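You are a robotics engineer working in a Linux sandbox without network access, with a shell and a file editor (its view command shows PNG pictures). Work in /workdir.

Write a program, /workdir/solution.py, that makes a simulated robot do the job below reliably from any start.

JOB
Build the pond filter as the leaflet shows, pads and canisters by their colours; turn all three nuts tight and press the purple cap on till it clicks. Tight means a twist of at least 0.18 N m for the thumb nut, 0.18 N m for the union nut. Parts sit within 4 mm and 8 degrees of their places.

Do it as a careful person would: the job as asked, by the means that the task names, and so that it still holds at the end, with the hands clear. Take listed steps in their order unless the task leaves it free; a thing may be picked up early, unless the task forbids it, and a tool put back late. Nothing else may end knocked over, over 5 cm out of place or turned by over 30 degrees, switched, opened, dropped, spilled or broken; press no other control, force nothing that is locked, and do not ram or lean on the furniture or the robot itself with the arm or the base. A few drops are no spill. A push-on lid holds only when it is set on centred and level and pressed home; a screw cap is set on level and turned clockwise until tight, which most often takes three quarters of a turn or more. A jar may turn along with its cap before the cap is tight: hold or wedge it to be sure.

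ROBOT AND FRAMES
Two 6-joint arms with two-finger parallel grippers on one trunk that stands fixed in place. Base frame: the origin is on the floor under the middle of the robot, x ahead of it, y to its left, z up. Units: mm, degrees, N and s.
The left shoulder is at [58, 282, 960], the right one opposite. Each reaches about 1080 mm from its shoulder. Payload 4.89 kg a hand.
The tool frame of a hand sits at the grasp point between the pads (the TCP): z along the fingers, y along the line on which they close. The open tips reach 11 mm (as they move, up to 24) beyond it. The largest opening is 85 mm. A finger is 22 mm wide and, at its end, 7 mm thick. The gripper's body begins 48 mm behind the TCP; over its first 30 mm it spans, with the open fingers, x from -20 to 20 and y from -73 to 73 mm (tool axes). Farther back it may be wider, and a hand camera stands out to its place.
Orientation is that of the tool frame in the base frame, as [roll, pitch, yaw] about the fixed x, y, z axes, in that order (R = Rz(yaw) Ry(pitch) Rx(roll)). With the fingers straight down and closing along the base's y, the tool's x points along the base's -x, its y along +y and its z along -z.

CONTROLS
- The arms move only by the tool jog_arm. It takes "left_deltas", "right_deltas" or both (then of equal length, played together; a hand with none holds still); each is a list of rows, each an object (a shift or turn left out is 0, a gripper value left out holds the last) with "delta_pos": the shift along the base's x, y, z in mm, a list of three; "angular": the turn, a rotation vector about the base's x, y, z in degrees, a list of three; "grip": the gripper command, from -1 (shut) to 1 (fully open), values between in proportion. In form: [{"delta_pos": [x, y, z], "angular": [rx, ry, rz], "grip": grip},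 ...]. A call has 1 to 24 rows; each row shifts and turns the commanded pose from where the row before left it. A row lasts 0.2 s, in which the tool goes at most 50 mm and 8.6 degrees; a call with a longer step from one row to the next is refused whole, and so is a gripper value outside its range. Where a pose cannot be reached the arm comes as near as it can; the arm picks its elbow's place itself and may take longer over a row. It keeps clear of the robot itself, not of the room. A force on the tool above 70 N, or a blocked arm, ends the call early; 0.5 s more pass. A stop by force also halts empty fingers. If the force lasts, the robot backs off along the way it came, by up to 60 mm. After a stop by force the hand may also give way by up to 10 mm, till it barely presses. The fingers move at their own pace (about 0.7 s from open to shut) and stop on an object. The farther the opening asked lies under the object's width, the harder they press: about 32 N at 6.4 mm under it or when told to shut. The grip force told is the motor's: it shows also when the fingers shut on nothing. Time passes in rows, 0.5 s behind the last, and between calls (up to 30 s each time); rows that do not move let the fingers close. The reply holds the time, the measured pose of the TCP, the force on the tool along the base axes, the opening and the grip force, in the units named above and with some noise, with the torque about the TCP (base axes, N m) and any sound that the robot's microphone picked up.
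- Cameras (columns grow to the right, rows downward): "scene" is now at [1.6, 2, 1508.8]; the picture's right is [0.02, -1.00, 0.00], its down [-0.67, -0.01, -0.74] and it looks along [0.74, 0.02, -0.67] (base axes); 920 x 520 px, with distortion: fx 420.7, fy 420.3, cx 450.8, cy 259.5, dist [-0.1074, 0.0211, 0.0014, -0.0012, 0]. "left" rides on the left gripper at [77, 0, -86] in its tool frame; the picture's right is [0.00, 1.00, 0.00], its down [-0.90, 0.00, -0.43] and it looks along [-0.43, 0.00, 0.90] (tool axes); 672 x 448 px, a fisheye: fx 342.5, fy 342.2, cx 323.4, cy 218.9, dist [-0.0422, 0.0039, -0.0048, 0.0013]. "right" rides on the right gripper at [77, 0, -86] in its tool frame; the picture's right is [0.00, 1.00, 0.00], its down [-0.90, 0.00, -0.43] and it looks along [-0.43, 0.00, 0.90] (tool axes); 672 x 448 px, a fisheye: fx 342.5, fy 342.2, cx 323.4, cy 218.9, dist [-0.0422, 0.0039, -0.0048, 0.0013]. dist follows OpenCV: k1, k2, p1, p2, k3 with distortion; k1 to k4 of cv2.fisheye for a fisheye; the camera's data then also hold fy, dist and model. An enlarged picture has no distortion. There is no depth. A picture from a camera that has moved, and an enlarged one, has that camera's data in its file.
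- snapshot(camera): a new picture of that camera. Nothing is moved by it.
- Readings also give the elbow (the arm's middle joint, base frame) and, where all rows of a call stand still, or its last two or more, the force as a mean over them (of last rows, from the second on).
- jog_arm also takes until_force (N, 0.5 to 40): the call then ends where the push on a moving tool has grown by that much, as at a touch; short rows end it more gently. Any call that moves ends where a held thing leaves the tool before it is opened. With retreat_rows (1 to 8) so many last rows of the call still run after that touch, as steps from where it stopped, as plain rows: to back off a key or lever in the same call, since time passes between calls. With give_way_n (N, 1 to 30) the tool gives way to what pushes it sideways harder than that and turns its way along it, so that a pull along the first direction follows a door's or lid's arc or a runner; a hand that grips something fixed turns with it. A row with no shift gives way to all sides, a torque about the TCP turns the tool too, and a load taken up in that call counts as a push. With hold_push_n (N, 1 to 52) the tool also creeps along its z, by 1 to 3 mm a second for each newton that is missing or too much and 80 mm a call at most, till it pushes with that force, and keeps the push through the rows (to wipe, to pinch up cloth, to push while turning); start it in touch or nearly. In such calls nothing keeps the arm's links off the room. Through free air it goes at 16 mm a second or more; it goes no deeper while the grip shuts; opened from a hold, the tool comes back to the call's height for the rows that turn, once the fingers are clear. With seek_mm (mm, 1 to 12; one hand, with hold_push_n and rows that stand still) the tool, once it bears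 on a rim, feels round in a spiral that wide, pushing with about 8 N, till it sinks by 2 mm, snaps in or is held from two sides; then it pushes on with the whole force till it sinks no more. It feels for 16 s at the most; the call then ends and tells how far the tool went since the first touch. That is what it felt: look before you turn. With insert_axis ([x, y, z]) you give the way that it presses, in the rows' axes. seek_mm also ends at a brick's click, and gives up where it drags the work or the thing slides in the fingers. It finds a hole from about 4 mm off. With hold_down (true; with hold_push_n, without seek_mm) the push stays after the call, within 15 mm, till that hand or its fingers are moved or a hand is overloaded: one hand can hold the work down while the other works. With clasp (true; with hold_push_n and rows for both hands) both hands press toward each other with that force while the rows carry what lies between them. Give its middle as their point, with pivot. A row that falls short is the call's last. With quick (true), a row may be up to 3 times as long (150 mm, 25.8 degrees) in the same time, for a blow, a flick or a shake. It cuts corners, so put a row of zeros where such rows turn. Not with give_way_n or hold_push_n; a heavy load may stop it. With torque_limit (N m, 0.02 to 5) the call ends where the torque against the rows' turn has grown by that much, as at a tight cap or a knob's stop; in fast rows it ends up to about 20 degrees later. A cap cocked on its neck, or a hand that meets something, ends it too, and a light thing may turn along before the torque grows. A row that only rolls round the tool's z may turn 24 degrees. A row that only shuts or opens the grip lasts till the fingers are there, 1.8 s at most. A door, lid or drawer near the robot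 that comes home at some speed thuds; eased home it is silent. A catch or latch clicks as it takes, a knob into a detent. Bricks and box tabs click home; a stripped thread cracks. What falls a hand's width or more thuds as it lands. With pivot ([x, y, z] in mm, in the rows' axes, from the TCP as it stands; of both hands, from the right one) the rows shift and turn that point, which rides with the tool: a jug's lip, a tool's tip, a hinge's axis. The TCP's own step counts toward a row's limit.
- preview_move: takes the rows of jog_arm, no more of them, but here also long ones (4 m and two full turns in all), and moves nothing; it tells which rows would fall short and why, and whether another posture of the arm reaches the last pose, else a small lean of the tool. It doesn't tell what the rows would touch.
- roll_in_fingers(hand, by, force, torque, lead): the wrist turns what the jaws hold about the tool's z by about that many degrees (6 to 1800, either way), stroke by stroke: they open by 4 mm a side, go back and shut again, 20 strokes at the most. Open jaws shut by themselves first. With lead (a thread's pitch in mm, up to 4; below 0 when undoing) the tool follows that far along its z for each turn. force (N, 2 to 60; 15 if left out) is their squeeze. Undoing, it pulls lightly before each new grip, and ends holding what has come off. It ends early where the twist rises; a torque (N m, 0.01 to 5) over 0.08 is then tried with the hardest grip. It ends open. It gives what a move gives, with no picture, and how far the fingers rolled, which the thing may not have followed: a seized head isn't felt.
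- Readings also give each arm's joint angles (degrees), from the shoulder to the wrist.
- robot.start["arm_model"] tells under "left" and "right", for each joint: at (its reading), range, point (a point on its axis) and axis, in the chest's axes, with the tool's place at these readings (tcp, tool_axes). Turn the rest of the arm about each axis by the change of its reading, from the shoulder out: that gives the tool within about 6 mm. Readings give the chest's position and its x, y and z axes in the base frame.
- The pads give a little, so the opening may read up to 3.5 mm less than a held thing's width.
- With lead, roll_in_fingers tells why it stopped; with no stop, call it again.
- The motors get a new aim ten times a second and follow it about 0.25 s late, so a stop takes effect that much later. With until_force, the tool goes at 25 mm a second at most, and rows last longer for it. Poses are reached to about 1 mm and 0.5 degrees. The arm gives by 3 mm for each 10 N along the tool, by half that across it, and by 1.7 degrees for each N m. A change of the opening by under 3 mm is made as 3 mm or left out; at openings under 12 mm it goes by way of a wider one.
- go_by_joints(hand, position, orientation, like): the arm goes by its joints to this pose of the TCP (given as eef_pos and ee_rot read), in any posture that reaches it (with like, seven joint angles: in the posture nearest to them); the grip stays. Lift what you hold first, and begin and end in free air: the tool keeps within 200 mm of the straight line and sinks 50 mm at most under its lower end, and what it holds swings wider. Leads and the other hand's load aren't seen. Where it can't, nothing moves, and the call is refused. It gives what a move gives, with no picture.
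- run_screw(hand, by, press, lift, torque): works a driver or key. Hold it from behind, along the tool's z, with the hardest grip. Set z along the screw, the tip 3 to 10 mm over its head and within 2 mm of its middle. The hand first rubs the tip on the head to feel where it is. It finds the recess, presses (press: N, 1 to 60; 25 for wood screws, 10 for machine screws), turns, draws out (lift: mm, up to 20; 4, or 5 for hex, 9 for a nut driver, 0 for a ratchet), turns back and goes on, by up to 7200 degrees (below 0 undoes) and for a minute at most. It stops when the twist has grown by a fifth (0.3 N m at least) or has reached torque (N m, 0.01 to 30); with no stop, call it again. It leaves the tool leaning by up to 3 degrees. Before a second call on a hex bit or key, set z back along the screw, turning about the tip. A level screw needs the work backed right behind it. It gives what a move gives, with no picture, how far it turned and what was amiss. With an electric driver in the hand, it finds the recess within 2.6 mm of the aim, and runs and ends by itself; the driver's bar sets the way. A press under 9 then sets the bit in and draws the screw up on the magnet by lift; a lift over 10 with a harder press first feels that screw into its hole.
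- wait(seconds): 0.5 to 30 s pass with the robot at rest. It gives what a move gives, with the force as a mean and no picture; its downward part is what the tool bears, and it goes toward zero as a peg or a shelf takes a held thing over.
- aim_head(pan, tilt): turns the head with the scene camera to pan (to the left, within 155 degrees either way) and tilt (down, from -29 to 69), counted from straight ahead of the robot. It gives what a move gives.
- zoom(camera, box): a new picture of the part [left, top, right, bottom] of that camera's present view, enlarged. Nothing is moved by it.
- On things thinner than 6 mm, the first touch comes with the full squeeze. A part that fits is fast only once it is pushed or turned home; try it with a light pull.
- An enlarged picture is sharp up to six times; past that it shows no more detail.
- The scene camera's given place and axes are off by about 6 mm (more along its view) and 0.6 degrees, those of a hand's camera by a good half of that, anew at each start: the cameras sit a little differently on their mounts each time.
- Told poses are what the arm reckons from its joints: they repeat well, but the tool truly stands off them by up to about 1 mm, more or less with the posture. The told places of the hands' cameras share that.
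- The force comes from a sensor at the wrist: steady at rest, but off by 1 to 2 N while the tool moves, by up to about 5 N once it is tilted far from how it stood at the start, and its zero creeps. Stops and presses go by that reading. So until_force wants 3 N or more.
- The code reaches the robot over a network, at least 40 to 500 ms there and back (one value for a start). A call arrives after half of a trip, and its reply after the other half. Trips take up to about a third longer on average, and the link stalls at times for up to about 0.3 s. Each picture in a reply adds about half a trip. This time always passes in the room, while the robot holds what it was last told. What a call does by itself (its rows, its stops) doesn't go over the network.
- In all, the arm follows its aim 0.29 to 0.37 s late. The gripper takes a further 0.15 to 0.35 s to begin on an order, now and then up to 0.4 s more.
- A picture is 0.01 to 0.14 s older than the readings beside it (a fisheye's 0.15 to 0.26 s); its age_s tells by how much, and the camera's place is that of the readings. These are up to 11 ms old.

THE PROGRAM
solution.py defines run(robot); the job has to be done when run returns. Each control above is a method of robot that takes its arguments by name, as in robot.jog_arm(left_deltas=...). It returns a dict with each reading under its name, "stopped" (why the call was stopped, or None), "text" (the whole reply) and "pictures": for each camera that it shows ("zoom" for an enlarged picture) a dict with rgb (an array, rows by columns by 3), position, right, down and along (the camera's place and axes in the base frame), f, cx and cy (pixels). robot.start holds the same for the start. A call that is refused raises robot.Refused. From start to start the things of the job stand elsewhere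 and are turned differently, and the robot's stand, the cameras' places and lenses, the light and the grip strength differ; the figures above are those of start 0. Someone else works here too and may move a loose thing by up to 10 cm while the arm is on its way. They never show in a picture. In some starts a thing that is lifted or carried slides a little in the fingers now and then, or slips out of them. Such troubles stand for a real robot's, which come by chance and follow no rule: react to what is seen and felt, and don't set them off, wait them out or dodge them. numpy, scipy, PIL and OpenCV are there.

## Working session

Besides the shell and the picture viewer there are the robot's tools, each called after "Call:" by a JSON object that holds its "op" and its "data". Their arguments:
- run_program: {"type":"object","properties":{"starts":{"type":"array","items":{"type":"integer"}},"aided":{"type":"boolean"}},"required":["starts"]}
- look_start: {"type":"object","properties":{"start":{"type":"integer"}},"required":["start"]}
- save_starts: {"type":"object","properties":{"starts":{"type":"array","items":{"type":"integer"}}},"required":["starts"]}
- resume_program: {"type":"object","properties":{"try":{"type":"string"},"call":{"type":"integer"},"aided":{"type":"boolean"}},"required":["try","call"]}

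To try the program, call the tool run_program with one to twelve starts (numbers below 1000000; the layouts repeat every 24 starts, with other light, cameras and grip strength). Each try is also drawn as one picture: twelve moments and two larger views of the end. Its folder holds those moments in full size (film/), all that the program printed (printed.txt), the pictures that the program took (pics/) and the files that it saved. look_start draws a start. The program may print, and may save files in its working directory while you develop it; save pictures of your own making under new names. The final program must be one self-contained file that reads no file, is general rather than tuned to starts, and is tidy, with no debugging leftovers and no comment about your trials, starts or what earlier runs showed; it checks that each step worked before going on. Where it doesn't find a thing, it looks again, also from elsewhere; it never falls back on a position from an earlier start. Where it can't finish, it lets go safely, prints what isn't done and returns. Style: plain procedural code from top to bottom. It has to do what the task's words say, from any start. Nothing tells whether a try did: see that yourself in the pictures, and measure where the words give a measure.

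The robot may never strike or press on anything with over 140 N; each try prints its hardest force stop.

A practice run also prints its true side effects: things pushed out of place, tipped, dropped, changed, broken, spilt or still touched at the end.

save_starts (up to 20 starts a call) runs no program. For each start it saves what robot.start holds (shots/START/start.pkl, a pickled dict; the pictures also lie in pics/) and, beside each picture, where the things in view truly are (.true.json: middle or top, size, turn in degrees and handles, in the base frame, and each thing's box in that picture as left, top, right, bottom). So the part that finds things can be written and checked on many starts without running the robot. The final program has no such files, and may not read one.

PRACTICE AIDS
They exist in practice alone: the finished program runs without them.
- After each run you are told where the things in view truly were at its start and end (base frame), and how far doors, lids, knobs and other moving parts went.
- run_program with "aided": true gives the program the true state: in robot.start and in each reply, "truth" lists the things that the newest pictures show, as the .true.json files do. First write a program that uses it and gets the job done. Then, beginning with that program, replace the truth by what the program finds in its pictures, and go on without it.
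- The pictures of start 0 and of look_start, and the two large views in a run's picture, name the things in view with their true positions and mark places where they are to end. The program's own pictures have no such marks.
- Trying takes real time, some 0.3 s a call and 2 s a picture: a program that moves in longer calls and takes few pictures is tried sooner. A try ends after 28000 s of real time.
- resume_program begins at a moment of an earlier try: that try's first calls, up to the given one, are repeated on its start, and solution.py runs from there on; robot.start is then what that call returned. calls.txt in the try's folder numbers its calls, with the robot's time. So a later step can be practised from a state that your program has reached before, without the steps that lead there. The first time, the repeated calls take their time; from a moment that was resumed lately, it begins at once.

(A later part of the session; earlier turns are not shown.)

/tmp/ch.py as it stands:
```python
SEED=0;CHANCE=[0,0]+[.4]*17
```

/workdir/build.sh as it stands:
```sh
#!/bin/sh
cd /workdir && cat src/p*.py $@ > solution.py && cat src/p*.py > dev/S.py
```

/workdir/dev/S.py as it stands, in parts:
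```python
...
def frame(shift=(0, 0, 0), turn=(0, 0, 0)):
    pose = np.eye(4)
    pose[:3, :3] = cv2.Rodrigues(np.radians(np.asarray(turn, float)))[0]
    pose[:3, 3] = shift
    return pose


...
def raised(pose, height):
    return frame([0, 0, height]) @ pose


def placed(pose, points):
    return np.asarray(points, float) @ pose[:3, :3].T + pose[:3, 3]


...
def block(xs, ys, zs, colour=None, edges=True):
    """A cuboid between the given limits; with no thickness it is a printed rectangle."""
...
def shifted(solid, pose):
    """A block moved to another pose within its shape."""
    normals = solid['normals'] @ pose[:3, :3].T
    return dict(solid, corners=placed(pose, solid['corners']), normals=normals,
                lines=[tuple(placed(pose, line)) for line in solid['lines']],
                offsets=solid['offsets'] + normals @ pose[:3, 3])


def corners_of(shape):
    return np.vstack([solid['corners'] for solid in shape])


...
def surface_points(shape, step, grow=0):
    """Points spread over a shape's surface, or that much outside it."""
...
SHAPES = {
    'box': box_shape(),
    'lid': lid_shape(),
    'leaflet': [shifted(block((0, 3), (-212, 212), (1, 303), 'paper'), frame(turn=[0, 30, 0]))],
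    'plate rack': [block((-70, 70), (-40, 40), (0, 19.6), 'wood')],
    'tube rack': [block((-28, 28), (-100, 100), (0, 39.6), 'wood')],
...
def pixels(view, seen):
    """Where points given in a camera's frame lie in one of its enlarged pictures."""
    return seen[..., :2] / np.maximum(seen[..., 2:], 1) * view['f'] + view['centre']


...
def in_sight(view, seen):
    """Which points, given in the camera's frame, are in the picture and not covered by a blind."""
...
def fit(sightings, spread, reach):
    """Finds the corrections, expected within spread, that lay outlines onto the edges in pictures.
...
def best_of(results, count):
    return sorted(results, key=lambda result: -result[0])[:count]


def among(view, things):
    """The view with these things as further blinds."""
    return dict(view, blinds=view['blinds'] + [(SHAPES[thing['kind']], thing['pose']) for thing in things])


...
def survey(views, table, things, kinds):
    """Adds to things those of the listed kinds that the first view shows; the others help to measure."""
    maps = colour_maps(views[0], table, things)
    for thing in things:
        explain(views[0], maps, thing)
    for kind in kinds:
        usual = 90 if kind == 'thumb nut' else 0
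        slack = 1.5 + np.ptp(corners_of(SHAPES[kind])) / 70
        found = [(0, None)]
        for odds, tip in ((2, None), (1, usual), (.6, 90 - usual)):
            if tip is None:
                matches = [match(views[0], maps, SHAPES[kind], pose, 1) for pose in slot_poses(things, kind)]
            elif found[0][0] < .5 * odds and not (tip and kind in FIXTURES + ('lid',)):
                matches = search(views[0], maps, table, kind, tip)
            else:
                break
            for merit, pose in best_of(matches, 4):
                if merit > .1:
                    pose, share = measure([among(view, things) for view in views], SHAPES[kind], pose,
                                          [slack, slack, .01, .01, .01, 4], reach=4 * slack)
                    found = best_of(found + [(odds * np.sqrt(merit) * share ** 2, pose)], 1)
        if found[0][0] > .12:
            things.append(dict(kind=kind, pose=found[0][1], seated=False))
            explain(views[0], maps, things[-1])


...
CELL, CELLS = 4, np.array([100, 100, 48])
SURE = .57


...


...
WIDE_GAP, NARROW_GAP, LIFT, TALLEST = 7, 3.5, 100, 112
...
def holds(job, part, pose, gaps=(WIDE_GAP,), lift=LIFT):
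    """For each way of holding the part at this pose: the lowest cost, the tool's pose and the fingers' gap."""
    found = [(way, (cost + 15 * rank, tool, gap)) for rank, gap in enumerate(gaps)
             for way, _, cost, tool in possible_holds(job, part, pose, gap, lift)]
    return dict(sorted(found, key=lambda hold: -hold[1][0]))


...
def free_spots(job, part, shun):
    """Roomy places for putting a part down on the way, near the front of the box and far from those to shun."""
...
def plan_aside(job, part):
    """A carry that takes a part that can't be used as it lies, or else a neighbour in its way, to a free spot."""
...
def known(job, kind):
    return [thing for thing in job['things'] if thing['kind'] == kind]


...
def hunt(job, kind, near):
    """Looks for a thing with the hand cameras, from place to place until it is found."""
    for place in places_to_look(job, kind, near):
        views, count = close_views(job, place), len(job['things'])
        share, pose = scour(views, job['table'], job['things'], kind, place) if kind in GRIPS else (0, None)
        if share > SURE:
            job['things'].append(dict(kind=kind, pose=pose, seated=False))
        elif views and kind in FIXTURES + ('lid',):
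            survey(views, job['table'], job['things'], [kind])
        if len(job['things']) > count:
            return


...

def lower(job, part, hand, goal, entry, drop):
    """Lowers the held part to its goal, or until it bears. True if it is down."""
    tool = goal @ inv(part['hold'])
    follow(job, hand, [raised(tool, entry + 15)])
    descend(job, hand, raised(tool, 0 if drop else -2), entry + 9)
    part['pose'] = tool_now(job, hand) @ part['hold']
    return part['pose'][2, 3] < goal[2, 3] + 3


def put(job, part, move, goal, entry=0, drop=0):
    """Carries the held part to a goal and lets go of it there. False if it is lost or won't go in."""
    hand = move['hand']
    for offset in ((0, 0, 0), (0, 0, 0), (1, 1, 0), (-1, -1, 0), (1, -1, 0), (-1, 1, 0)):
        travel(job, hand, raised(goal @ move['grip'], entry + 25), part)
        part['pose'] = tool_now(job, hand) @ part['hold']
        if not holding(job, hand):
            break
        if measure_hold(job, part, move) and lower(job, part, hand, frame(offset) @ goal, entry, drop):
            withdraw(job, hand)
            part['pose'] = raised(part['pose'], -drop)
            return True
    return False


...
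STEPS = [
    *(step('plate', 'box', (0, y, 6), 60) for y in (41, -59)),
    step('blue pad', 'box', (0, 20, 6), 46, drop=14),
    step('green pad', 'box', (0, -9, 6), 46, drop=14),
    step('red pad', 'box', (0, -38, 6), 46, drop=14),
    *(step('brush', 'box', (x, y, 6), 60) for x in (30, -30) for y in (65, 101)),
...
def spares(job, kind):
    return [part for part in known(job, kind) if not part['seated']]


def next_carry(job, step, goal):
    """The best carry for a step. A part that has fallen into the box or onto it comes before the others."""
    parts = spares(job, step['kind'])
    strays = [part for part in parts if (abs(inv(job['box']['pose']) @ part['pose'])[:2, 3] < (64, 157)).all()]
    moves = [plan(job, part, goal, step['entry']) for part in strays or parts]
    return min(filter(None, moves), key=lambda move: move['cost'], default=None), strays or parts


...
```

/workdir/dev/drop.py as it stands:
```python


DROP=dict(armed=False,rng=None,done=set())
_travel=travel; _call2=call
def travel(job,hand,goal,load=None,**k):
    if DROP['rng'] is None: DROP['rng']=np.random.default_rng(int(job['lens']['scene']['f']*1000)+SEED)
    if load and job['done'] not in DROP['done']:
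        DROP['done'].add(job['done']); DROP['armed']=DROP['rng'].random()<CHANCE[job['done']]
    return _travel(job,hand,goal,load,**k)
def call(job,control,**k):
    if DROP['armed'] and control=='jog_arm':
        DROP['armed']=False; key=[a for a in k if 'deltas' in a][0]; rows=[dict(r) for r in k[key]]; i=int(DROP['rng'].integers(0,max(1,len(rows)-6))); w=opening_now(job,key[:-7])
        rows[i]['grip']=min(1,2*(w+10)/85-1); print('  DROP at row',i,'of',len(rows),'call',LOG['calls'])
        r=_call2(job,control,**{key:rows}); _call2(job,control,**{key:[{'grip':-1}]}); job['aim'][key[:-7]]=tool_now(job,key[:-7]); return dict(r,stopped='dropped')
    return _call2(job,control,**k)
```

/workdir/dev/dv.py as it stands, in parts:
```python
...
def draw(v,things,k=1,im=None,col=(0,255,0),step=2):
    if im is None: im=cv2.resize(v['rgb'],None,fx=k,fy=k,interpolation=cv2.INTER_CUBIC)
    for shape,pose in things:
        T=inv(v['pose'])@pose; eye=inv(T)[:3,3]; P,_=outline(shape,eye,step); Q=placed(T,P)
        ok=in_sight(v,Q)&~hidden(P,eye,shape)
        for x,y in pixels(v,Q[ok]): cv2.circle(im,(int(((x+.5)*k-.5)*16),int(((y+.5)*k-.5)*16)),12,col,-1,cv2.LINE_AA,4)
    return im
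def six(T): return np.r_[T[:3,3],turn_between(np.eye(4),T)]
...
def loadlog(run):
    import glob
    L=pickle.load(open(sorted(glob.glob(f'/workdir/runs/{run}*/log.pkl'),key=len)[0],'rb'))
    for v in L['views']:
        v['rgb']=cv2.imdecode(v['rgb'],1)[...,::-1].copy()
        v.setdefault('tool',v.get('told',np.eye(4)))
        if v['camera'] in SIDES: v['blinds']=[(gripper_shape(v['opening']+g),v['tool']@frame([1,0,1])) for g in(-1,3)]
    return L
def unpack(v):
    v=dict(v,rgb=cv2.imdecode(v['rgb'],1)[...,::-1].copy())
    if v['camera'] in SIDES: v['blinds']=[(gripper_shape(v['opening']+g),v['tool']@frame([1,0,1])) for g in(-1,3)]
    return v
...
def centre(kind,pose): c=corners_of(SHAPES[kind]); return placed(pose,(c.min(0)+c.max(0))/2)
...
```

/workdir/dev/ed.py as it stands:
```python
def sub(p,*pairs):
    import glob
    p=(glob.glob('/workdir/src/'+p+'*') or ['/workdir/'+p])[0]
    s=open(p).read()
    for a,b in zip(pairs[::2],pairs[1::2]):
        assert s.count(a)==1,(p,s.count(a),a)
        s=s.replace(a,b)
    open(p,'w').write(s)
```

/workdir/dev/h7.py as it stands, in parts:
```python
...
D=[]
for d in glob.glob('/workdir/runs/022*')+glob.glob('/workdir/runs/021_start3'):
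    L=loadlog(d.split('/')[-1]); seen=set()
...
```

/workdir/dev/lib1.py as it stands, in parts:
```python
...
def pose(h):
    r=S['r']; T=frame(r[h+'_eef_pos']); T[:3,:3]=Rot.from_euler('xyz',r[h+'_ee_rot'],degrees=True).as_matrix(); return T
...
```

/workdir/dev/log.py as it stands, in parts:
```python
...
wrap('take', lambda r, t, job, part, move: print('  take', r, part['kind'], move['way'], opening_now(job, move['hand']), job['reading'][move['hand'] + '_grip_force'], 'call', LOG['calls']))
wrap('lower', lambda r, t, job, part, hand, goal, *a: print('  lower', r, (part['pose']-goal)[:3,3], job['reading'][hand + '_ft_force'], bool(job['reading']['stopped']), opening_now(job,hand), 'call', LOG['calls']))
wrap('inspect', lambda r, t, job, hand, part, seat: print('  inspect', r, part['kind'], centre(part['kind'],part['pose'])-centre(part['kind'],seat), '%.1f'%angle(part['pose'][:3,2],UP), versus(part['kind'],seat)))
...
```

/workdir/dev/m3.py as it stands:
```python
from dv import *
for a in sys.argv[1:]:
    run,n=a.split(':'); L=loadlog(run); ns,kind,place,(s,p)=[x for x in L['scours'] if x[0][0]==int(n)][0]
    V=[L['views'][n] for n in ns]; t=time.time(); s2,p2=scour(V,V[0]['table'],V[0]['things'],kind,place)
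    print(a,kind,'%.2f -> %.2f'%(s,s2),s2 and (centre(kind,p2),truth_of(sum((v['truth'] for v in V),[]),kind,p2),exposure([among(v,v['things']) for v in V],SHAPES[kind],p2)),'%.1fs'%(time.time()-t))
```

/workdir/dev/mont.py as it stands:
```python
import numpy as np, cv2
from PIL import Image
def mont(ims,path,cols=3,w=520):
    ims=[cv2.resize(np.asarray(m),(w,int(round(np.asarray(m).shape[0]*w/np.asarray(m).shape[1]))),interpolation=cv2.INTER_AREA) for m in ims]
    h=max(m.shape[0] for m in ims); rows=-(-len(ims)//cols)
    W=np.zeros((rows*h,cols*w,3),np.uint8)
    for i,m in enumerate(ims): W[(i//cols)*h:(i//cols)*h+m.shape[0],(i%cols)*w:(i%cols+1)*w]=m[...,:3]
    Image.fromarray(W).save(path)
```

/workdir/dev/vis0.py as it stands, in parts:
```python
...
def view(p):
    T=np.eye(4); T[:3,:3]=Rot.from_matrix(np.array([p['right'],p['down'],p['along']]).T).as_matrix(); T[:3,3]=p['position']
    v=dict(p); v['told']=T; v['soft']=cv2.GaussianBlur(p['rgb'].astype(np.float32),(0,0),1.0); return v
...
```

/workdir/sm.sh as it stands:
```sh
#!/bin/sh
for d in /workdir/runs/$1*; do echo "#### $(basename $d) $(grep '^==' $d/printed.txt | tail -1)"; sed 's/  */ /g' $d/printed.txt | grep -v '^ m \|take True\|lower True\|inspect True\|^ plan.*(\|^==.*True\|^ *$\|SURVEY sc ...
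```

View /workdir/pics/a.png

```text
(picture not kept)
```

```bash
cd /workdir/dev && python - <<'E'
from ed import sub
sub('p5','''    return best_of([(0, None)] + [fit for fit in fits if exposure(views, shape, fit[1]) > .25], 1)[0]
''','''    return best_of([(0, None)] + [(share, pose) for share, pose in fits if plausible(views, table, shape, pose)], 1)[0]
''','''def exposure(views, shape, pose):
    """How much of a shape, on average, is in the views and not behind a blind."""
    return np.mean([in_sight(view, placed(inv(view['pose']) @ pose, surface_points(shape, 6))) for view in views])
''','''def plausible(views, table, shape, pose):
    """Whether a shape at this pose is above the table, and enough of it in sight to trust its fit."""
    points = placed(pose, surface_points(shape, 6))
    return (placed(pose, corners_of(shape))[:, 2].min() > table - 3
            and np.mean([in_sight(view, placed(inv(view['pose']), points)) for view in views]) > .25)
''')
E
cd .. && ./build.sh dev/log.py /tmp/ch.py dev/drop.py && cd dev && OPENBLAS_NUM_THREADS=1 python m3.py 024_start13:232 024_start13:130; python - <<'E'
from dv import *
L=loadlog('024_start13'); ims=[]
for n in (224,226,227,234,235,118):
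    v=L['views'][n]; ims.append(draw(v,[(SHAPES['leaflet'],t['pose']) for t in v['things'] if t['kind']=='leaflet'],1))
mont(ims,'/workdir/pics/a.png',3,440)
E
```

```text
Traceback (most recent call last):
  File "/workdir/dev/m3.py", line 5, in <module>
    print(a,kind,'%.2f -> %.2f'%(s,s2),s2 and (centre(kind,p2),truth_of(sum((v['truth'] for v in V),[]),kind,p2),exposure([among(v,v['things']) for v in V],SHAPES[kind],p2)),'%.1fs'%(time.time()-t))
                                                                                                                 ^^^^^^^^
NameError: name 'exposure' is not defined. Did you mean: 'posture'?
```

View /workdir/pics/a.png

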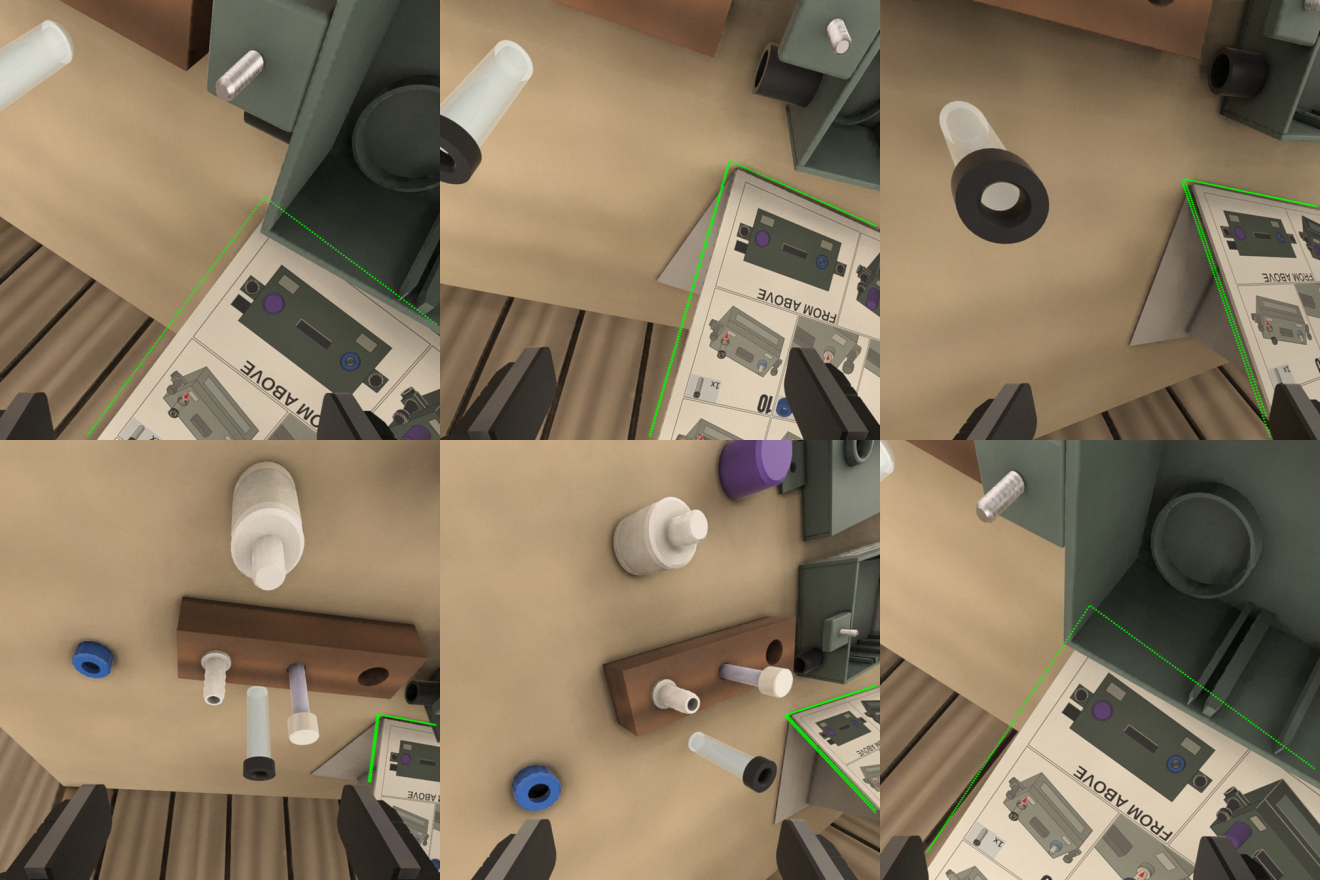

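```bash
cd /workdir/dev && python - <<'E'
from ed import sub
sub('p1','''frame(turn=[0, 30, 0]))],''','''frame(turn=[0, 30, 0])),
                block((0, 155), (-212, 212), (0, 3), edges=False)],''')
sub('dev/m3.py',",exposure([among(v,v['things']) for v in V],SHAPES[kind],p2)","")
E
cd .. && ./build.sh dev/log.py /tmp/ch.py dev/drop.py && cd dev && OPENBLAS_NUM_THREADS=1 python m3.py 024_start13:232 024_start13:130
```

```text
024_start13:232 plate 0.60 -> 0.00 0 0.7s
024_start13:130 plate 0.45 -> 0.11 (array([1160.79,  -31.97,  743.57]), (array([-243.79,  537.97,   43.43]), -87.0, 9)) 4.1s
```

Call:
{"op": "run_program", "data": {"starts": [9,10,11,13], "aided": true}}

```text
start 9: the program ran to its end; ended at 256 s after 107 calls; force stops 0; side effects: none; picture: runs/025_start9/film.png
truly, at the start (base frame, mm): filter brush middle [746.0, 297.0, 781.0], turned -89.0 degrees; filter brush middle [841.0, 623.0, 781.0], turned 178.0 degrees; filter brush middle [682.0, 394.0, 781.0], turned 82.0 degrees; filter brush middle [949.0, 415.0, 781.0], turned 142.0 degrees; slotted plate middle [832.0, 525.0, 787.0], turned -98.0 degrees; slotted plate middle [826.0, 478.0, 787.0], turned -98.0 degrees; coarse foam pad middle [824.0, 366.0, 781.0], turned -90.0 degrees; medium foam pad middle [878.0, 306.0, 781.0], turned -86.0 degrees; fine foam pad middle [802.0, 424.0, 781.0], turned -93.0 degrees; zeolite canister middle [713.0, -140.0, 781.0], turned -46.0 degrees; carbon canister middle [759.0, -281.0, 781.0], turned 9.0 degrees; filter lid middle [696.0, 84.0, 769.0], turned 90.0 degrees; quartz sleeve middle [863.0, -214.0, 792.0], turned -152.0 degrees; ultraviolet lamp middle [954.0, -177.0, 796.0], turned -103.0 degrees; hose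 tail middle [939.0, -243.0, 794.0], turned -103.0 degrees; thumb nut middle [800.0, -137.0, 753.0], turned -63.0 degrees
truly, at the end (base frame, mm): filter brush middle [746.0, 297.0, 781.0], turned -89.0 degrees; filter brush middle [841.0, 623.0, 781.0], turned 178.0 degrees; filter brush middle [682.0, 394.0, 781.0], turned 82.0 degrees; filter brush middle [949.0, 415.0, 781.0], turned 142.0 degrees; slotted plate middle [890.0, 40.0, 787.0], turned -90.0 degrees; slotted plate middle [890.0, 141.0, 787.0], turned -90.0 degrees; coarse foam pad middle [826.0, 391.0, 778.0], turned -90.0 degrees; medium foam pad middle [878.0, 306.0, 781.0], turned -86.0 degrees; fine foam pad middle [802.0, 428.0, 782.0], turned -93.0 degrees; zeolite canister middle [713.0, -140.0, 781.0], turned -46.0 degrees; carbon canister middle [759.0, -281.0, 781.0], turned 9.0 degrees; filter lid middle [696.0, 84.0, 769.0], turned 90.0 degrees; quartz sleeve middle [863.0, -214.0, 792.0], turned -152.0 degrees; ultraviolet lamp middle [954.0, -177.0, 796.0], turned -103.0 degrees; hose tail middle [939.0, -243.0, 794.0], turned -103.0 degrees; thumb nut middle [800.0, -137.0, 753.0], turned -63.0 degrees

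start 10: the program ran to its end; ended at 2067 s after 805 calls; force stops 0; side effects: none; picture: runs/025_start10/film.png
truly, at the start (base frame, mm): filter brush middle [993.0, 298.0, 781.0], turned -6.0 degrees; filter brush middle [792.0, 687.0, 781.0], turned -178.0 degrees; filter brush middle [693.0, 541.0, 781.0], turned 42.0 degrees; filter brush middle [981.0, 391.0, 781.0], turned 155.0 degrees; slotted plate middle [855.0, 600.0, 787.0], turned -74.0 degrees; slotted plate middle [868.0, 553.0, 787.0], turned -74.0 degrees; coarse foam pad middle [829.0, 409.0, 781.0], turned -84.0 degrees; medium foam pad middle [802.0, 349.0, 781.0], turned -90.0 degrees; fine foam pad middle [799.0, 482.0, 781.0], turned -83.0 degrees; zeolite canister middle [690.0, -52.0, 781.0], turned 138.0 degrees; carbon canister middle [784.0, -159.0, 781.0], turned -63.0 degrees; filter lid middle [701.0, 153.0, 769.0], turned -89.0 degrees; quartz sleeve middle [716.0, -211.0, 792.0], turned -143.0 degrees; ultraviolet lamp middle [881.0, -142.0, 796.0], turned -99.0 degrees; hose tail middle [871.0, -209.0, 794.0], turned -99.0 degrees; thumb nut middle [778.0, -63.0, 753.0], turned 157.0 degrees
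truly, at the end (base frame, mm): filter brush middle [859.0, 215.0, 787.0], turned 65.0 degrees; filter brush middle [860.0, 251.0, 787.0], turned 29.0 degrees; filter brush middle [919.0, 215.0, 787.0], turned -79.0 degrees; filter brush middle [920.0, 250.0, 787.0], turned -146.0 degrees; slotted plate middle [889.0, 91.0, 787.0], turned -90.0 degrees; slotted plate middle [890.0, 191.0, 787.0], turned -90.0 degrees; coarse foam pad middle [889.0, 170.0, 787.0], turned -90.0 degrees; medium foam pad middle [889.0, 141.0, 787.0], turned -90.0 degrees; fine foam pad middle [889.0, 113.0, 787.0], turned -91.0 degrees; zeolite canister middle [850.0, 59.0, 787.0], turned 153.0 degrees; carbon canister middle [927.0, 58.0, 787.0], turned -49.0 degrees; filter lid middle [889.0, 149.0, 835.0], turned -91.0 degrees; quartz sleeve middle [888.0, 56.0, 809.0], turned -88.0 degrees; ultraviolet lamp middle [888.0, 56.0, 826.0], turned -61.0 degrees; hose tail middle [890.0, 232.0, 865.0], turned -72.0 degrees; thumb nut middle [890.0, 291.0, 834.0], turned 112.0 degrees

start 11: the program ran to its end; ended at 1851 s after 810 calls; force stops 0; side effects: flt carbon on the floor; picture: runs/025_start11/film.png
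truly, at the start (base frame, mm): filter brush middle [814.0, 519.0, 781.0], turned -44.0 degrees; filter brush middle [822.0, 432.0, 781.0], turned -119.0 degrees; filter brush middle [696.0, 501.0, 781.0], turned -63.0 degrees; filter brush middle [669.0, 441.0, 781.0], turned -77.0 degrees; slotted plate middle [942.0, 525.0, 787.0], turned -91.0 degrees; slotted plate middle [941.0, 477.0, 787.0], turned -91.0 degrees; coarse foam pad middle [854.0, 366.0, 781.0], turned -80.0 degrees; medium foam pad middle [935.0, 293.0, 781.0], turned 99.0 degrees; fine foam pad middle [705.0, 333.0, 781.0], turned -121.0 degrees; zeolite canister middle [756.0, -96.0, 781.0], turned -160.0 degrees; carbon canister middle [653.0, -152.0, 781.0], turned 163.0 degrees; filter lid middle [700.0, 114.0, 769.0], turned -93.0 degrees; quartz sleeve middle [967.0, -95.0, 792.0], turned 173.0 degrees; ultraviolet lamp middle [865.0, -187.0, 796.0], turned -85.0 degrees; hose tail middle [871.0, -255.0, 794.0], turned -85.0 degrees; thumb nut middle [675.0, -338.0, 753.0], turned -3.0 degrees
truly, at the end (base frame, mm): filter brush middle [920.0, 165.0, 787.0], turned 97.0 degrees; filter brush middle [920.0, 200.0, 787.0], turned -74.0 degrees; filter brush middle [860.0, 165.0, 787.0], turned -153.0 degrees; filter brush middle [860.0, 201.0, 787.0], turned -109.0 degrees; slotted plate middle [890.0, 40.0, 787.0], turned -90.0 degrees; slotted plate middle [891.0, 140.0, 787.0], turned -90.0 degrees; coarse foam pad middle [891.0, 120.0, 787.0], turned -90.0 degrees; medium foam pad middle [891.0, 91.0, 787.0], turned 90.0 degrees; fine foam pad middle [889.0, 62.0, 787.0], turned -90.0 degrees; zeolite canister middle [756.0, -96.0, 781.0], turned -160.0 degrees; carbon canister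 middle [54.0, -563.0, 19.0], turned -60.0 degrees; filter lid middle [700.0, 114.0, 769.0], turned -93.0 degrees; quartz sleeve middle [967.0, -95.0, 792.0], turned 173.0 degrees; ultraviolet lamp middle [865.0, -187.0, 796.0], turned -85.0 degrees; hose tail middle [871.0, -255.0, 794.0], turned -85.0 degrees; thumb nut middle [675.0, -338.0, 753.0], turned -3.0 degrees

start 13: the program ran to its end; ended at 325 s after 127 calls; force stops 0; side effects: none; picture: runs/025_start13/film.png
truly, at the start (base frame, mm): filter brush middle [879.0, 376.0, 781.0], turned 50.0 degrees; filter brush middle [763.0, 437.0, 781.0], turned 14.0 degrees; filter brush middle [733.0, 556.0, 781.0], turned 177.0 degrees; filter brush middle [880.0, 663.0, 781.0], turned -63.0 degrees; slotted plate middle [915.0, 556.0, 787.0], turned -87.0 degrees; slotted plate middle [917.0, 508.0, 787.0], turned -87.0 degrees; coarse foam pad middle [767.0, 367.0, 781.0], turned 93.0 degrees; medium foam pad middle [846.0, 312.0, 781.0], turned 82.0 degrees; fine foam pad middle [926.0, 456.0, 781.0], turned -97.0 degrees; zeolite canister middle [779.0, -223.0, 781.0], turned 131.0 degrees; carbon canister middle [656.0, -137.0, 781.0], turned 93.0 degrees; filter lid middle [727.0, 99.0, 769.0], turned -83.0 degrees; quartz sleeve middle [967.0, -202.0, 792.0], turned 99.0 degrees; ultraviolet lamp middle [887.0, -180.0, 796.0], turned -93.0 degrees; hose tail middle [883.0, -248.0, 794.0], turned -93.0 degrees; thumb nut middle [648.0, -372.0, 753.0], turned -176.0 degrees
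truly, at the end (base frame, mm): filter brush middle [880.0, 378.0, 781.0], turned 49.0 degrees; filter brush middle [763.0, 437.0, 781.0], turned 14.0 degrees; filter brush middle [733.0, 556.0, 781.0], turned 177.0 degrees; filter brush middle [880.0, 663.0, 781.0], turned -63.0 degrees; slotted plate middle [889.0, 40.0, 787.0], turned -90.0 degrees; slotted plate middle [890.0, 140.0, 787.0], turned -90.0 degrees; coarse foam pad middle [891.0, 120.0, 787.0], turned 90.0 degrees; medium foam pad middle [850.0, 343.0, 777.0], turned 82.0 degrees; fine foam pad middle [926.0, 456.0, 781.0], turned -97.0 degrees; zeolite canister middle [779.0, -223.0, 781.0], turned 131.0 degrees; carbon canister middle [656.0, -137.0, 781.0], turned 93.0 degrees; filter lid middle [727.0, 99.0, 769.0], turned -83.0 degrees; quartz sleeve middle [967.0, -202.0, 792.0], turned 99.0 degrees; ultraviolet lamp middle [887.0, -180.0, 796.0], turned -93.0 degrees; hose tail middle [883.0, -248.0, 794.0], turned -93.0 degrees; thumb nut middle [648.0, -372.0, 753.0], turned -176.0 degrees
```

```bash
cd /workdir && ./sm.sh 025 130 48 | grep -v TWIST; cd dev; python - <<'E'
from dv import *
for r in ('025_start9','025_start13'):
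    L=pickle.load(open(f'/workdir/runs/{r}/log.pkl','rb')); print([(x[0][0],x[1]) for x in L['scours']])
E
```

```text
#### 025_start10 == cap (0, -92, 32.6) True  call 804  t=2062
calibrated 0.898 [889.8 149.6 739.9 0. -0. -0. ] [-0.2 0.3 1.8 -0. -0.1 -0.2] [ 0.1 0.7 -0.6 -0.1 -0. 0.1]
 SURVEY scene 12 20 missing [] 8s lying ['thumb nut', 'thumb nut']
 DROP at row 4 of 14 call 70
 ~ 71 thud
 put False 0.0 call 72
 SCOUR 27 blue pad [830. 210.] 0.85 [854. 313. 781.] t6 TRUE[-0.1 0.6 1.2] y-79 t6 6s
 DROP at row 3 of 17 call 124
 ~ 125 thud
 put False 0.0 call 126
 SCOUR 42 red pad [830. 330.] 0.82 [825. 370. 752.] t90 TRUE[-0.2 -0.4 0.3] y-83 t90 5s
 take False red pad ('left', 1, 45) 85.3 0.1 call 157
 DROP at row 0 of 22 call 182
 put False 0.0 call 184
 SCOUR 57 brush [910. 90.] 0.00 2s
 SCOUR 61 brush [910. 250.] 0.47 [838. 228. 757.] t93 TRUE[154.7 69.7 23.6] y-6 t0 4s
 SCOUR 65 brush [790. 690.] 0.91 [827. 737. 755.] t90 TRUE[-0.4 0.4 0.8] y131 t90 5s
 DROP at row 6 of 15 call 252
 ~ 253 thud
 put False 0.0 call 254
 SCOUR 80 brush [910. 90.] 0.78 [862. 227. 784.] t49 TRUE[-0.4 0.3 -0.4] y-43 t49 4s
 !! 274 stopped in row 3 (left hand): the held thing left the tool; the commanded pose is now the measured one []
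 SCOUR 87 brush [910. 90.] 0.79 [852. 227. 788.] t37 TRUE[0.3 0.6 0.1] y-34 t37 4s
 take False brush ('left', 0, 25) 85.3 0.2 call 288
 DROP at row 7 of 14 call 345
 put False 0.0 call 347
 SCOUR 105 black canister [910. 50.] 0.81 [927. 57. 787.] t0 TRUE[ 0.6 0.6 -0.1] y-45 t0 5s
 DROP at row 1 of 12 call 399
 put False 0.0 call 401
 SCOUR 120 lid [790. 130.] 0.00 2s
 SURVEY left 120 0 missing ['lid'] 0s lying []
 SCOUR 124 lid [670. 250.] 0.88 [699. 142. 769.] t0 TRUE[ 0.4 -0.3 -0.2] y-80 t0 9s
 DROP at row 16 of 24 call 447
 put False 0.0 call 449
 SCOUR 135 thumb nut [670. 10.] 0.82 [684. 28. 753.] t87 TRUE[ 92. -95. 0.] y-125 t87 5s
 DROP at row 8 of 21 call 635
 ~ 636 thud
 put False 0.0 call 637
 SCOUR 162 union nut [830. 210.] 0.93 [774. 32. 749.] t0 5s
 DROP at row 0 of 16 call 691
 put False 0.0 call 693
 SCOUR 174 sleeve [ 750. -190.] 0.92 [ 715. -211. 792.] t0 TRUE[0.7 0.2 0.1] y-138 t0 4s
 DROP at row 6 of 15 call 749
 put False 0.0 call 751
 SCOUR 189 cap [950. -70.] 0.88 [966. -76. 759.] t90 5s
 ~ 800 snap
#### 025_start11 == black canister (38, -92, 6) False  call 809  t=1846
calibrated 0.896 [890.3 99.9 740. 0. 0. 0. ] [ 7.7 0.6 -6. -0.1 0. -0.2] [ 1.4 1. 2.2 -0.3 -0.2 0.2]
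 SURVEY scene 12 19 missing ['sleeve'] 10s lying ['thumb nut', 'thumb nut']
 SCOUR 16 sleeve [950. -80.] 0.87 [967. -95. 792.] t0 TRUE[ 0. -0.3 -0.4] y173 t0 5s
 DROP at row 6 of 15 call 112
 put False 0.0 call 114
 SCOUR 40 red pad [870. 80.] 0.86 [794. 96. 806.] t103 TRUE[-1. -1.2 -0.1] y0 t103 6s
 SCOUR 50 red pad [830. 320.] 0.87 [793. 309. 752.] t91 TRUE[-0.5 -0.4 -0.5] y-167 t90 7s
 take False red pad ('left', 1, 50) 85.0 0.1 call 156
 DROP at row 9 of 16 call 197
 put False 0.0 call 199
 SCOUR 64 brush [910. 160.] 0.81 [905. 184. 787.] t0 TRUE[ 0.1 0.4 -0.1] y1 t0 5s
 DROP at row 12 of 24 call 252
 ~ 253 thud
 put False 0.0 call 254
 SCOUR 79 brush [790. 240.] 0.94 [825. 262. 756.] t90 TRUE[-0. 0.2 0.3] y-100 t90 4s
 lower False [0.1 0.7 3.2] [-0.2, -0.4, 2.1] True 32.4 call 297
 lower False [ 0.3 -0.1 3.8] [-0.8, -0.2, 0.8] True 32.4 call 303
 lower False [-0.6 0.4 3.9] [-0.7, 0.1, 1.2] True 32.4 call 309
 lower False [0.1 0.1 4.2] [-0.3, -0.4, 2.4] True 32.4 call 315
 lower False [-0.2 0.3 3.6] [-0.6, -0.3, 1.3] True 32.4 call 321
 lower False [0.6 0.3 4. ] [-1.1, -0.6, 1.7] True 32.4 call 327
 put False 32.4 call 327
 SCOUR 102 brush [790. 280.] 0.92 [824. 262. 756.] t90 TRUE[-0.3 -0.1 0.1] y-99 t90 4s
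 lower False [-0.1 -0.2 3.5] [-0.4, -0.3, 1.9] True 32.8 call 355
 lower False [-0.2 0.3 3.5] [-0.4, -0.2, 1.6] True 32.8 call 361
 lower False [-0.6 -0.6 3.6] [-0.5, -0.3, 1.6] True 32.8 call 367
 lower False [-0.1 0.4 3.9] [-0.4, -1.0, 1.5] True 32.8 call 373
 lower False [0.1 0.3 3.2] [-0.7, -0.5, 1.4] True 32.8 call 379
 !! 385 stopped in row 3 (left hand): the held thing left the tool; the commanded pose is now the measured one []
 lower False [ 0.3 0. 32.4] [-0.8, -0.7, 0.5] True 0.0 call 385
 put False 0.0 call 385
 SCOUR 121 brush [630. 280.] 0.92 [665. 270. 756.] t90 TRUE[-0.5 -0.2 0. ] y-89 t90 4s
 DROP at row 1 of 15 call 437
 ~ 438 thud, thud, thud
 put False 0.0 call 439
 SCOUR 135 black canister [910. -0.] 0.35 [850. 14. 784.] t158 TRUE[-796. -576.7 -765.3] y-60 t90 5s
 SCOUR 139 black canister [710. -0.] 0.38 [916. 24. 770.] t110 TRUE[-861.8 -587.2 -750.5] y-60 t90 6s
 SCOUR 143 black canister [950. 160.] 0.56 [893. 160. 769.] t83 TRUE[-838.7 -722.7 -750. ] y-60 t90 6s
 SCOUR 147 black canister [790. 160.] 0.00 2s
 SCOUR 151 black canister [1030. -120.] 0.00 1s
 SCOUR 155 black canister [ 870. -160.] 0.00 4s
 SCOUR 159 black canister [ 710. -160.] 0.33 [907. -31. 765.] t115 TRUE[-852.9 -532. -746.5] y-60 t90 5s
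 SCOUR 163 black canister [ 990. -280.] 0.00 1s
 SCOUR 167 black canister [910. 320.] 0.49 [890. 161. 778.] t138 TRUE[-835.6 -723.6 -759.5] y-60 t90 6s
 SCOUR 171 black canister [630. 160.] 0.00 2s
 SCOUR 175 black canister [ 830. -320.] 0.00 1s
 SCOUR 179 black canister [750. 320.] 0.00 3s
 SCOUR 183 black canister [ 670. -320.] 0.00 1s
#### 025_start13 == green pad (0, -9, 6) False  call 125  t=311
calibrated 0.895 [890.3 99.3 740. -0. 0. -0. ] [ 1.8 -1.3 3.6 0.2 0.2 -0. ] [ 1.1 -2.5 3.3 0.1 0.3 -0.2]
 SURVEY scene 12 20 missing [] 8s lying ['thumb nut', 'thumb nut']
 DROP at row 5 of 14 call 69
 put False 0.0 call 71
 SCOUR 27 blue pad [830. 159.] 0.89 [824. 263. 780.] t0 TRUE[0.1 0.7 0.8] y108 t0 7s
 SCOUR 38 green pad [830. 319.] 0.84 [850. 343. 776.] t43 TRUE[-0.5 0.2 1. ] y82 t43 6s
 take False green pad ('left', 0, -5) 85.2 0.0 call 113
 plan green pad [846. 315. 746.] None 0.2s
 SCOUR 44 green pad [830. 319.] 0.84 [850. 343. 776.] t43 TRUE[-0.3 0.1 0.6] y82 t43 6s
 plan green pad [846. 315. 746.] None 0.2s
 ASIDE None
== green pad (0, -9, 6) False call 125 t=311
Not done: green pad, red pad, brush, brush, brush, brush, black canister, white canister, lid, thumb nut, thumb nut, hose tail, un
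#### 025_start9 == blue pad (0, 20, 6) False  call 105  t=243
calibrated 0.901 [890. 99.9 740.1 0. 0. -0. ] [ 3.7 -1.6 1.6 -0.3 0.5 0.1] [ 1.1 0.3 0.3 0.1 -0.2 0.1]
 SURVEY scene 12 20 missing [] 9s lying ['thumb nut', 'thumb nut']
 DROP at row 1 of 14 call 69
 ~ 70 thud
 put False 0.0 call 71
 SCOUR 27 blue pad [830. 160.] 0.00 4s
 SCOUR 31 blue pad [830. 360.] 0.81 [826. 391. 778.] t39 TRUE[0.3 0.1 0.3] y-90 t39 6s
 plan blue pad [826. 365. 746.] None 0.2s
 SCOUR 37 blue pad [830. 360.] 0.81 [826. 391. 778.] t39 TRUE[0.4 0.3 0.3] y-90 t39 5s
 plan blue pad [825. 365. 746.] None 0.2s
 ASIDE None
== blue pad (0, 20, 6) False call 105 t=243
Not done: blue pad, green pad, red pad, brush, brush, brush, brush, black canister, white canister, lid, thumb nut, thumb nut, hos
[(27, 'blue pad'), (31, 'blue pad'), (37, 'blue pad')]
[(27, 'blue pad'), (38, 'green pad'), (44, 'green pad')]
```

```bash
cd /workdir/dev && python - <<'E'
from ed import sub
sub('p6','''    for thing in things:
        solids = [solid['corners'] for solid in SHAPES[thing['kind']] if solid['volume']]
        if thing['kind'] == 'leaflet':
            back, side, top = solids[0].max(0)
            solids = [block((x, back + 60), (-side, side), (0, top * (x + 5) / back))['corners']
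                      for x in np.arange(0, back, 5)]
        for corners in solids:
            corners = placed(thing['pose'], corners)
            if norm(corners[:, :2] - centre[:2], axis=1).min() < radius + 250:
                hull = cv2.convexHull(np.round((corners[:, :2] - corner) / cell).astype(np.int32))
                heights = np.maximum(heights, cv2.fillConvexPoly(np.zeros_like(heights), hull, corners[:, 2].max()))
''','''    for solid in [shifted(solid, thing['pose']) for thing in things for solid in SHAPES[thing['kind']] if solid['volume']]:
        hull = cv2.convexHull(np.round((solid['corners'][:, :2] - corner) / cell).astype(np.int32))
        rows, columns = cv2.fillConvexPoly(np.zeros((size, size), np.uint8), hull, 1).view(bool).nonzero()
        roof = solid['normals'][:, 2] > .15
        normals, offsets = solid['normals'][roof], solid['offsets'][roof]
        tops = (offsets - (np.c_[columns, rows] * cell + corner) @ normals[:, :2].T) / normals[:, 2]
        heights[rows, columns] = np.maximum(heights[rows, columns], tops.min(1))
''')
sub('p1','"""A block moved to another pose within its shape."""','"""A solid moved to another pose."""')
sub('p5','SURE = .57\n','')
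sub('p7','share > SURE','share > .65')
sub('p8','share > SURE','share > .57','''def lower(job, part, hand, goal, entry, drop):
    """Lowers the held part to its goal, or until it bears. True if it is down."""''','''def lower(job, part, hand, goal, entry, drop):
    """Lowers the held part to its goal, or until it bears. Gives the height that is left."""''','''    return part['pose'][2, 3] < goal[2, 3] + 3
''','''    return part['pose'][2, 3] - goal[2, 3]
''','''    for offset in ((0, 0, 0), (0, 0, 0), (1, 1, 0), (-1, -1, 0), (1, -1, 0), (-1, 1, 0)):''','''    for x, y, near_enough in ((0, 0, 3), (0, 0, 3), (1, 1, 4.5), (-1, -1, 4.5), (1, -1, 4.5), (-1, 1, 4.5), (0, 0, 9)):''',
'''lower(job, part, hand, frame(offset) @ goal, entry, drop):''','''lower(job, part, hand, frame([x, y, 0]) @ goal, entry, drop) < near_enough:''')
sub('dev/log.py',"print('  lower', r,","print('  lower', r<3,")
E
cd .. && ./build.sh && cd dev && cat > m4.py <<'E'
from dv import *
for f in sys.argv[1:]:
    job=pickle.load(open(f'/workdir/runs/{f}.pkl','rb')); st=STEPS[job['done']]; seat=known(job,st['on'])[0]['pose']@frame(st['at'])
    for k in range(6):
        t=time.time(); m,parts=next_carry(job,st,raised(seat,st['drop']+st['proud']))
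        if not parts: print(f,'no parts'); break
        n=len(holds(job,parts[0],parts[0]['pose'],(WIDE_GAP,NARROW_GAP))); a=''
        if not m: m=plan_aside(job,parts[0]); a='aside'
        print(f,st['kind'],six(parts[0]['pose']).round(),n,a,m and (m['part']['kind'],m['way'],round(m['cost']),m['final'],six(m['goal']).round()),'%.1fs'%(time.time()-t))
        if not m or m['final']: break
        m['part']['pose']=m['goal']
E
OPENBLAS_NUM_THREADS=1 python m4.py 025_start9/job105 025_start13/job125 024_start10/job237 024_start11/job462 024_start9/job600
```

```text
025_start9/job105 blue pad [825. 365. 746. -39.   0.  -1.] 0 aside None 2.7s
025_start13/job125 green pad [846. 315. 746.   5.  63. 160.] 0 aside ('brush', ('left', 0, -50), 22, False, array([ 785., -365.,  740.,    0.,   -0., -105.])) 10.5s
025_start13/job125 green pad [846. 315. 746.   5.  63. 160.] 38  ('green pad', ('left', 1, -20), 56, True, array([890.,  90., 760.,  -0.,   0.,  -0.])) 7.5s
024_start10/job237 plate [1247.  511.  743.  -78.  -51.   52.] 0 aside None 0.8s
024_start11/job462 plate [ 885.  198.  783.   10.  118. -110.] 10 aside None 1.4s
024_start9/job600 plate [897. 277. 786.  49.  73.   4.] 0 aside None 1.0s
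```

```bash
cd /workdir/dev && cat > m5.py <<'E'
from dv import *
for f in sys.argv[1:]:
    job=pickle.load(open(f'/workdir/runs/{f}.pkl','rb')); st=STEPS[job['done']]
    for p in spares(job,st['kind']):
        print(f,p['pose'][:3].round(2).tolist()); print(sorted(holds(job,p,p['pose'],(WIDE_GAP,NARROW_GAP))), len(holds(job,p,p['pose'],[NARROW_GAP])),len(holds(job,p,p['pose'],[16])),[s[:2,3] for s in free_spots(job,p,[])])
E
OPENBLAS_NUM_THREADS=1 python m5.py 025_start9/job105 024_start11/job462 024_start9/job600; python - <<'E'
from dv import *
for r in ('024_start9','024_start11'):
    L=pickle.load(open(f'/workdir/runs/{r}/log.pkl','rb')); print([(x[0][0]) for x in L['scours'] if x[3][0]>.6])
E
```

```text
025_start9/job105 [[1.0, 0.01, 0.0, 825.46], [-0.01, 0.78, 0.63, 364.85], [0.0, -0.63, 0.78, 745.93]]
[] 0 0 []
024_start11/job462 [[-1.0, -0.03, 0.0, 940.3], [0.03, -1.0, -0.0, 523.66], [0.0, -0.0, 1.0, 745.98]]
[('left', 0, -45), ('left', 0, -40), ('left', 0, -35), ('left', 0, -30), ('left', 0, -25), ('left', 0, -20), ('left', 0, -15), ('left', 0, -10), ('left', 0, -5), ('left', 0, 0), ('left', 1, -50), ('left', 1, -45), ('left', 1, -40), ('left', 1, -35), ('left', 1, -30), ('left', 1, -25), ('left', 1, -20), ('left', 1, -15), ('left', 1, -10), ('left', 1, -5), ('left', 1, 0), ('left', 1, 5), ('left', 1, 10), ('left', 1, 15), ('left', 1, 20), ('left', 1, 25), ('left', 1, 30), ('left', 1, 35), ('left', 1, 40), ('left', 1, 45), ('left', 1, 50), ('left', 2, -40), ('left', 2, -35), ('left', 2, -30), ('left', 2, -25), ('left', 2, -20), ('left', 2, -15), ('left', 2, -10), ('left', 2, -5), ('left', 2, 0), ('left', 2, 5)] 31 41 []
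024_start11/job462 [[-0.94, 0.3, 0.15, 885.27], [-0.13, 0.09, -0.99, 198.22], [-0.31, -0.95, -0.05, 783.15]]
[('left', 1, -85), ('left', 1, -70), ('left', 1, -65), ('left', 1, 65), ('left', 1, 70), ('left', 1, 85), ('right', 1, -70), ('right', 1, -65), ('right', 1, 65), ('right', 1, 70)] 2 12 []
024_start9/job600 [[0.33, 0.41, 0.85, 897.23], [0.49, 0.7, -0.53, 276.93], [-0.81, 0.59, 0.03, 786.5]]
[] 0 0 []
[43, 69, 98, 127, 156, 185, 214, 243]
[28, 48, 66, 87, 108, 129, 150, 171, 192]
```

```bash
cd /workdir/dev && python - <<'E'
from dv import *
import glob
ims=[]
for r in ['022_start1','022_start2','021_start3','022_start4','023_start5','023_start6','023_start7','023_start8','023_start9','023_start10','023_start11','023_start12']:
    L=pickle.load(open(f'/workdir/runs/{r}/log.pkl','rb')); v=[v for v in L['views'][10:] if v['camera']=='scene'][0]; v=unpack(v)
    b=[t for t in v['things'] if t['kind']=='box'][0]['pose']
    X,Y=np.mgrid[400:-400:-4,750:-750:-4]; P=np.stack([X,Y,0*X],-1).reshape(-1,3)+b[:3,3]
    q=pixels(v,placed(inv(v['pose']),P)).reshape(*X.shape,2).astype(np.float32)
    im=cv2.remap(v['rgb'],q,None,cv2.INTER_LINEAR); cv2.rectangle(im,((750-540)//4,(400-140)//4),((750+540)//4,(400+260)//4),(255,0,255)); cv2.putText(im,r[4:]+str(b[:2,3].round()),(5,15),0,.5,(255,255,0),1); ims.append(im)
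mont(ims,'/workdir/pics/a.png',4,375)
E
```

```text
(no output)
```

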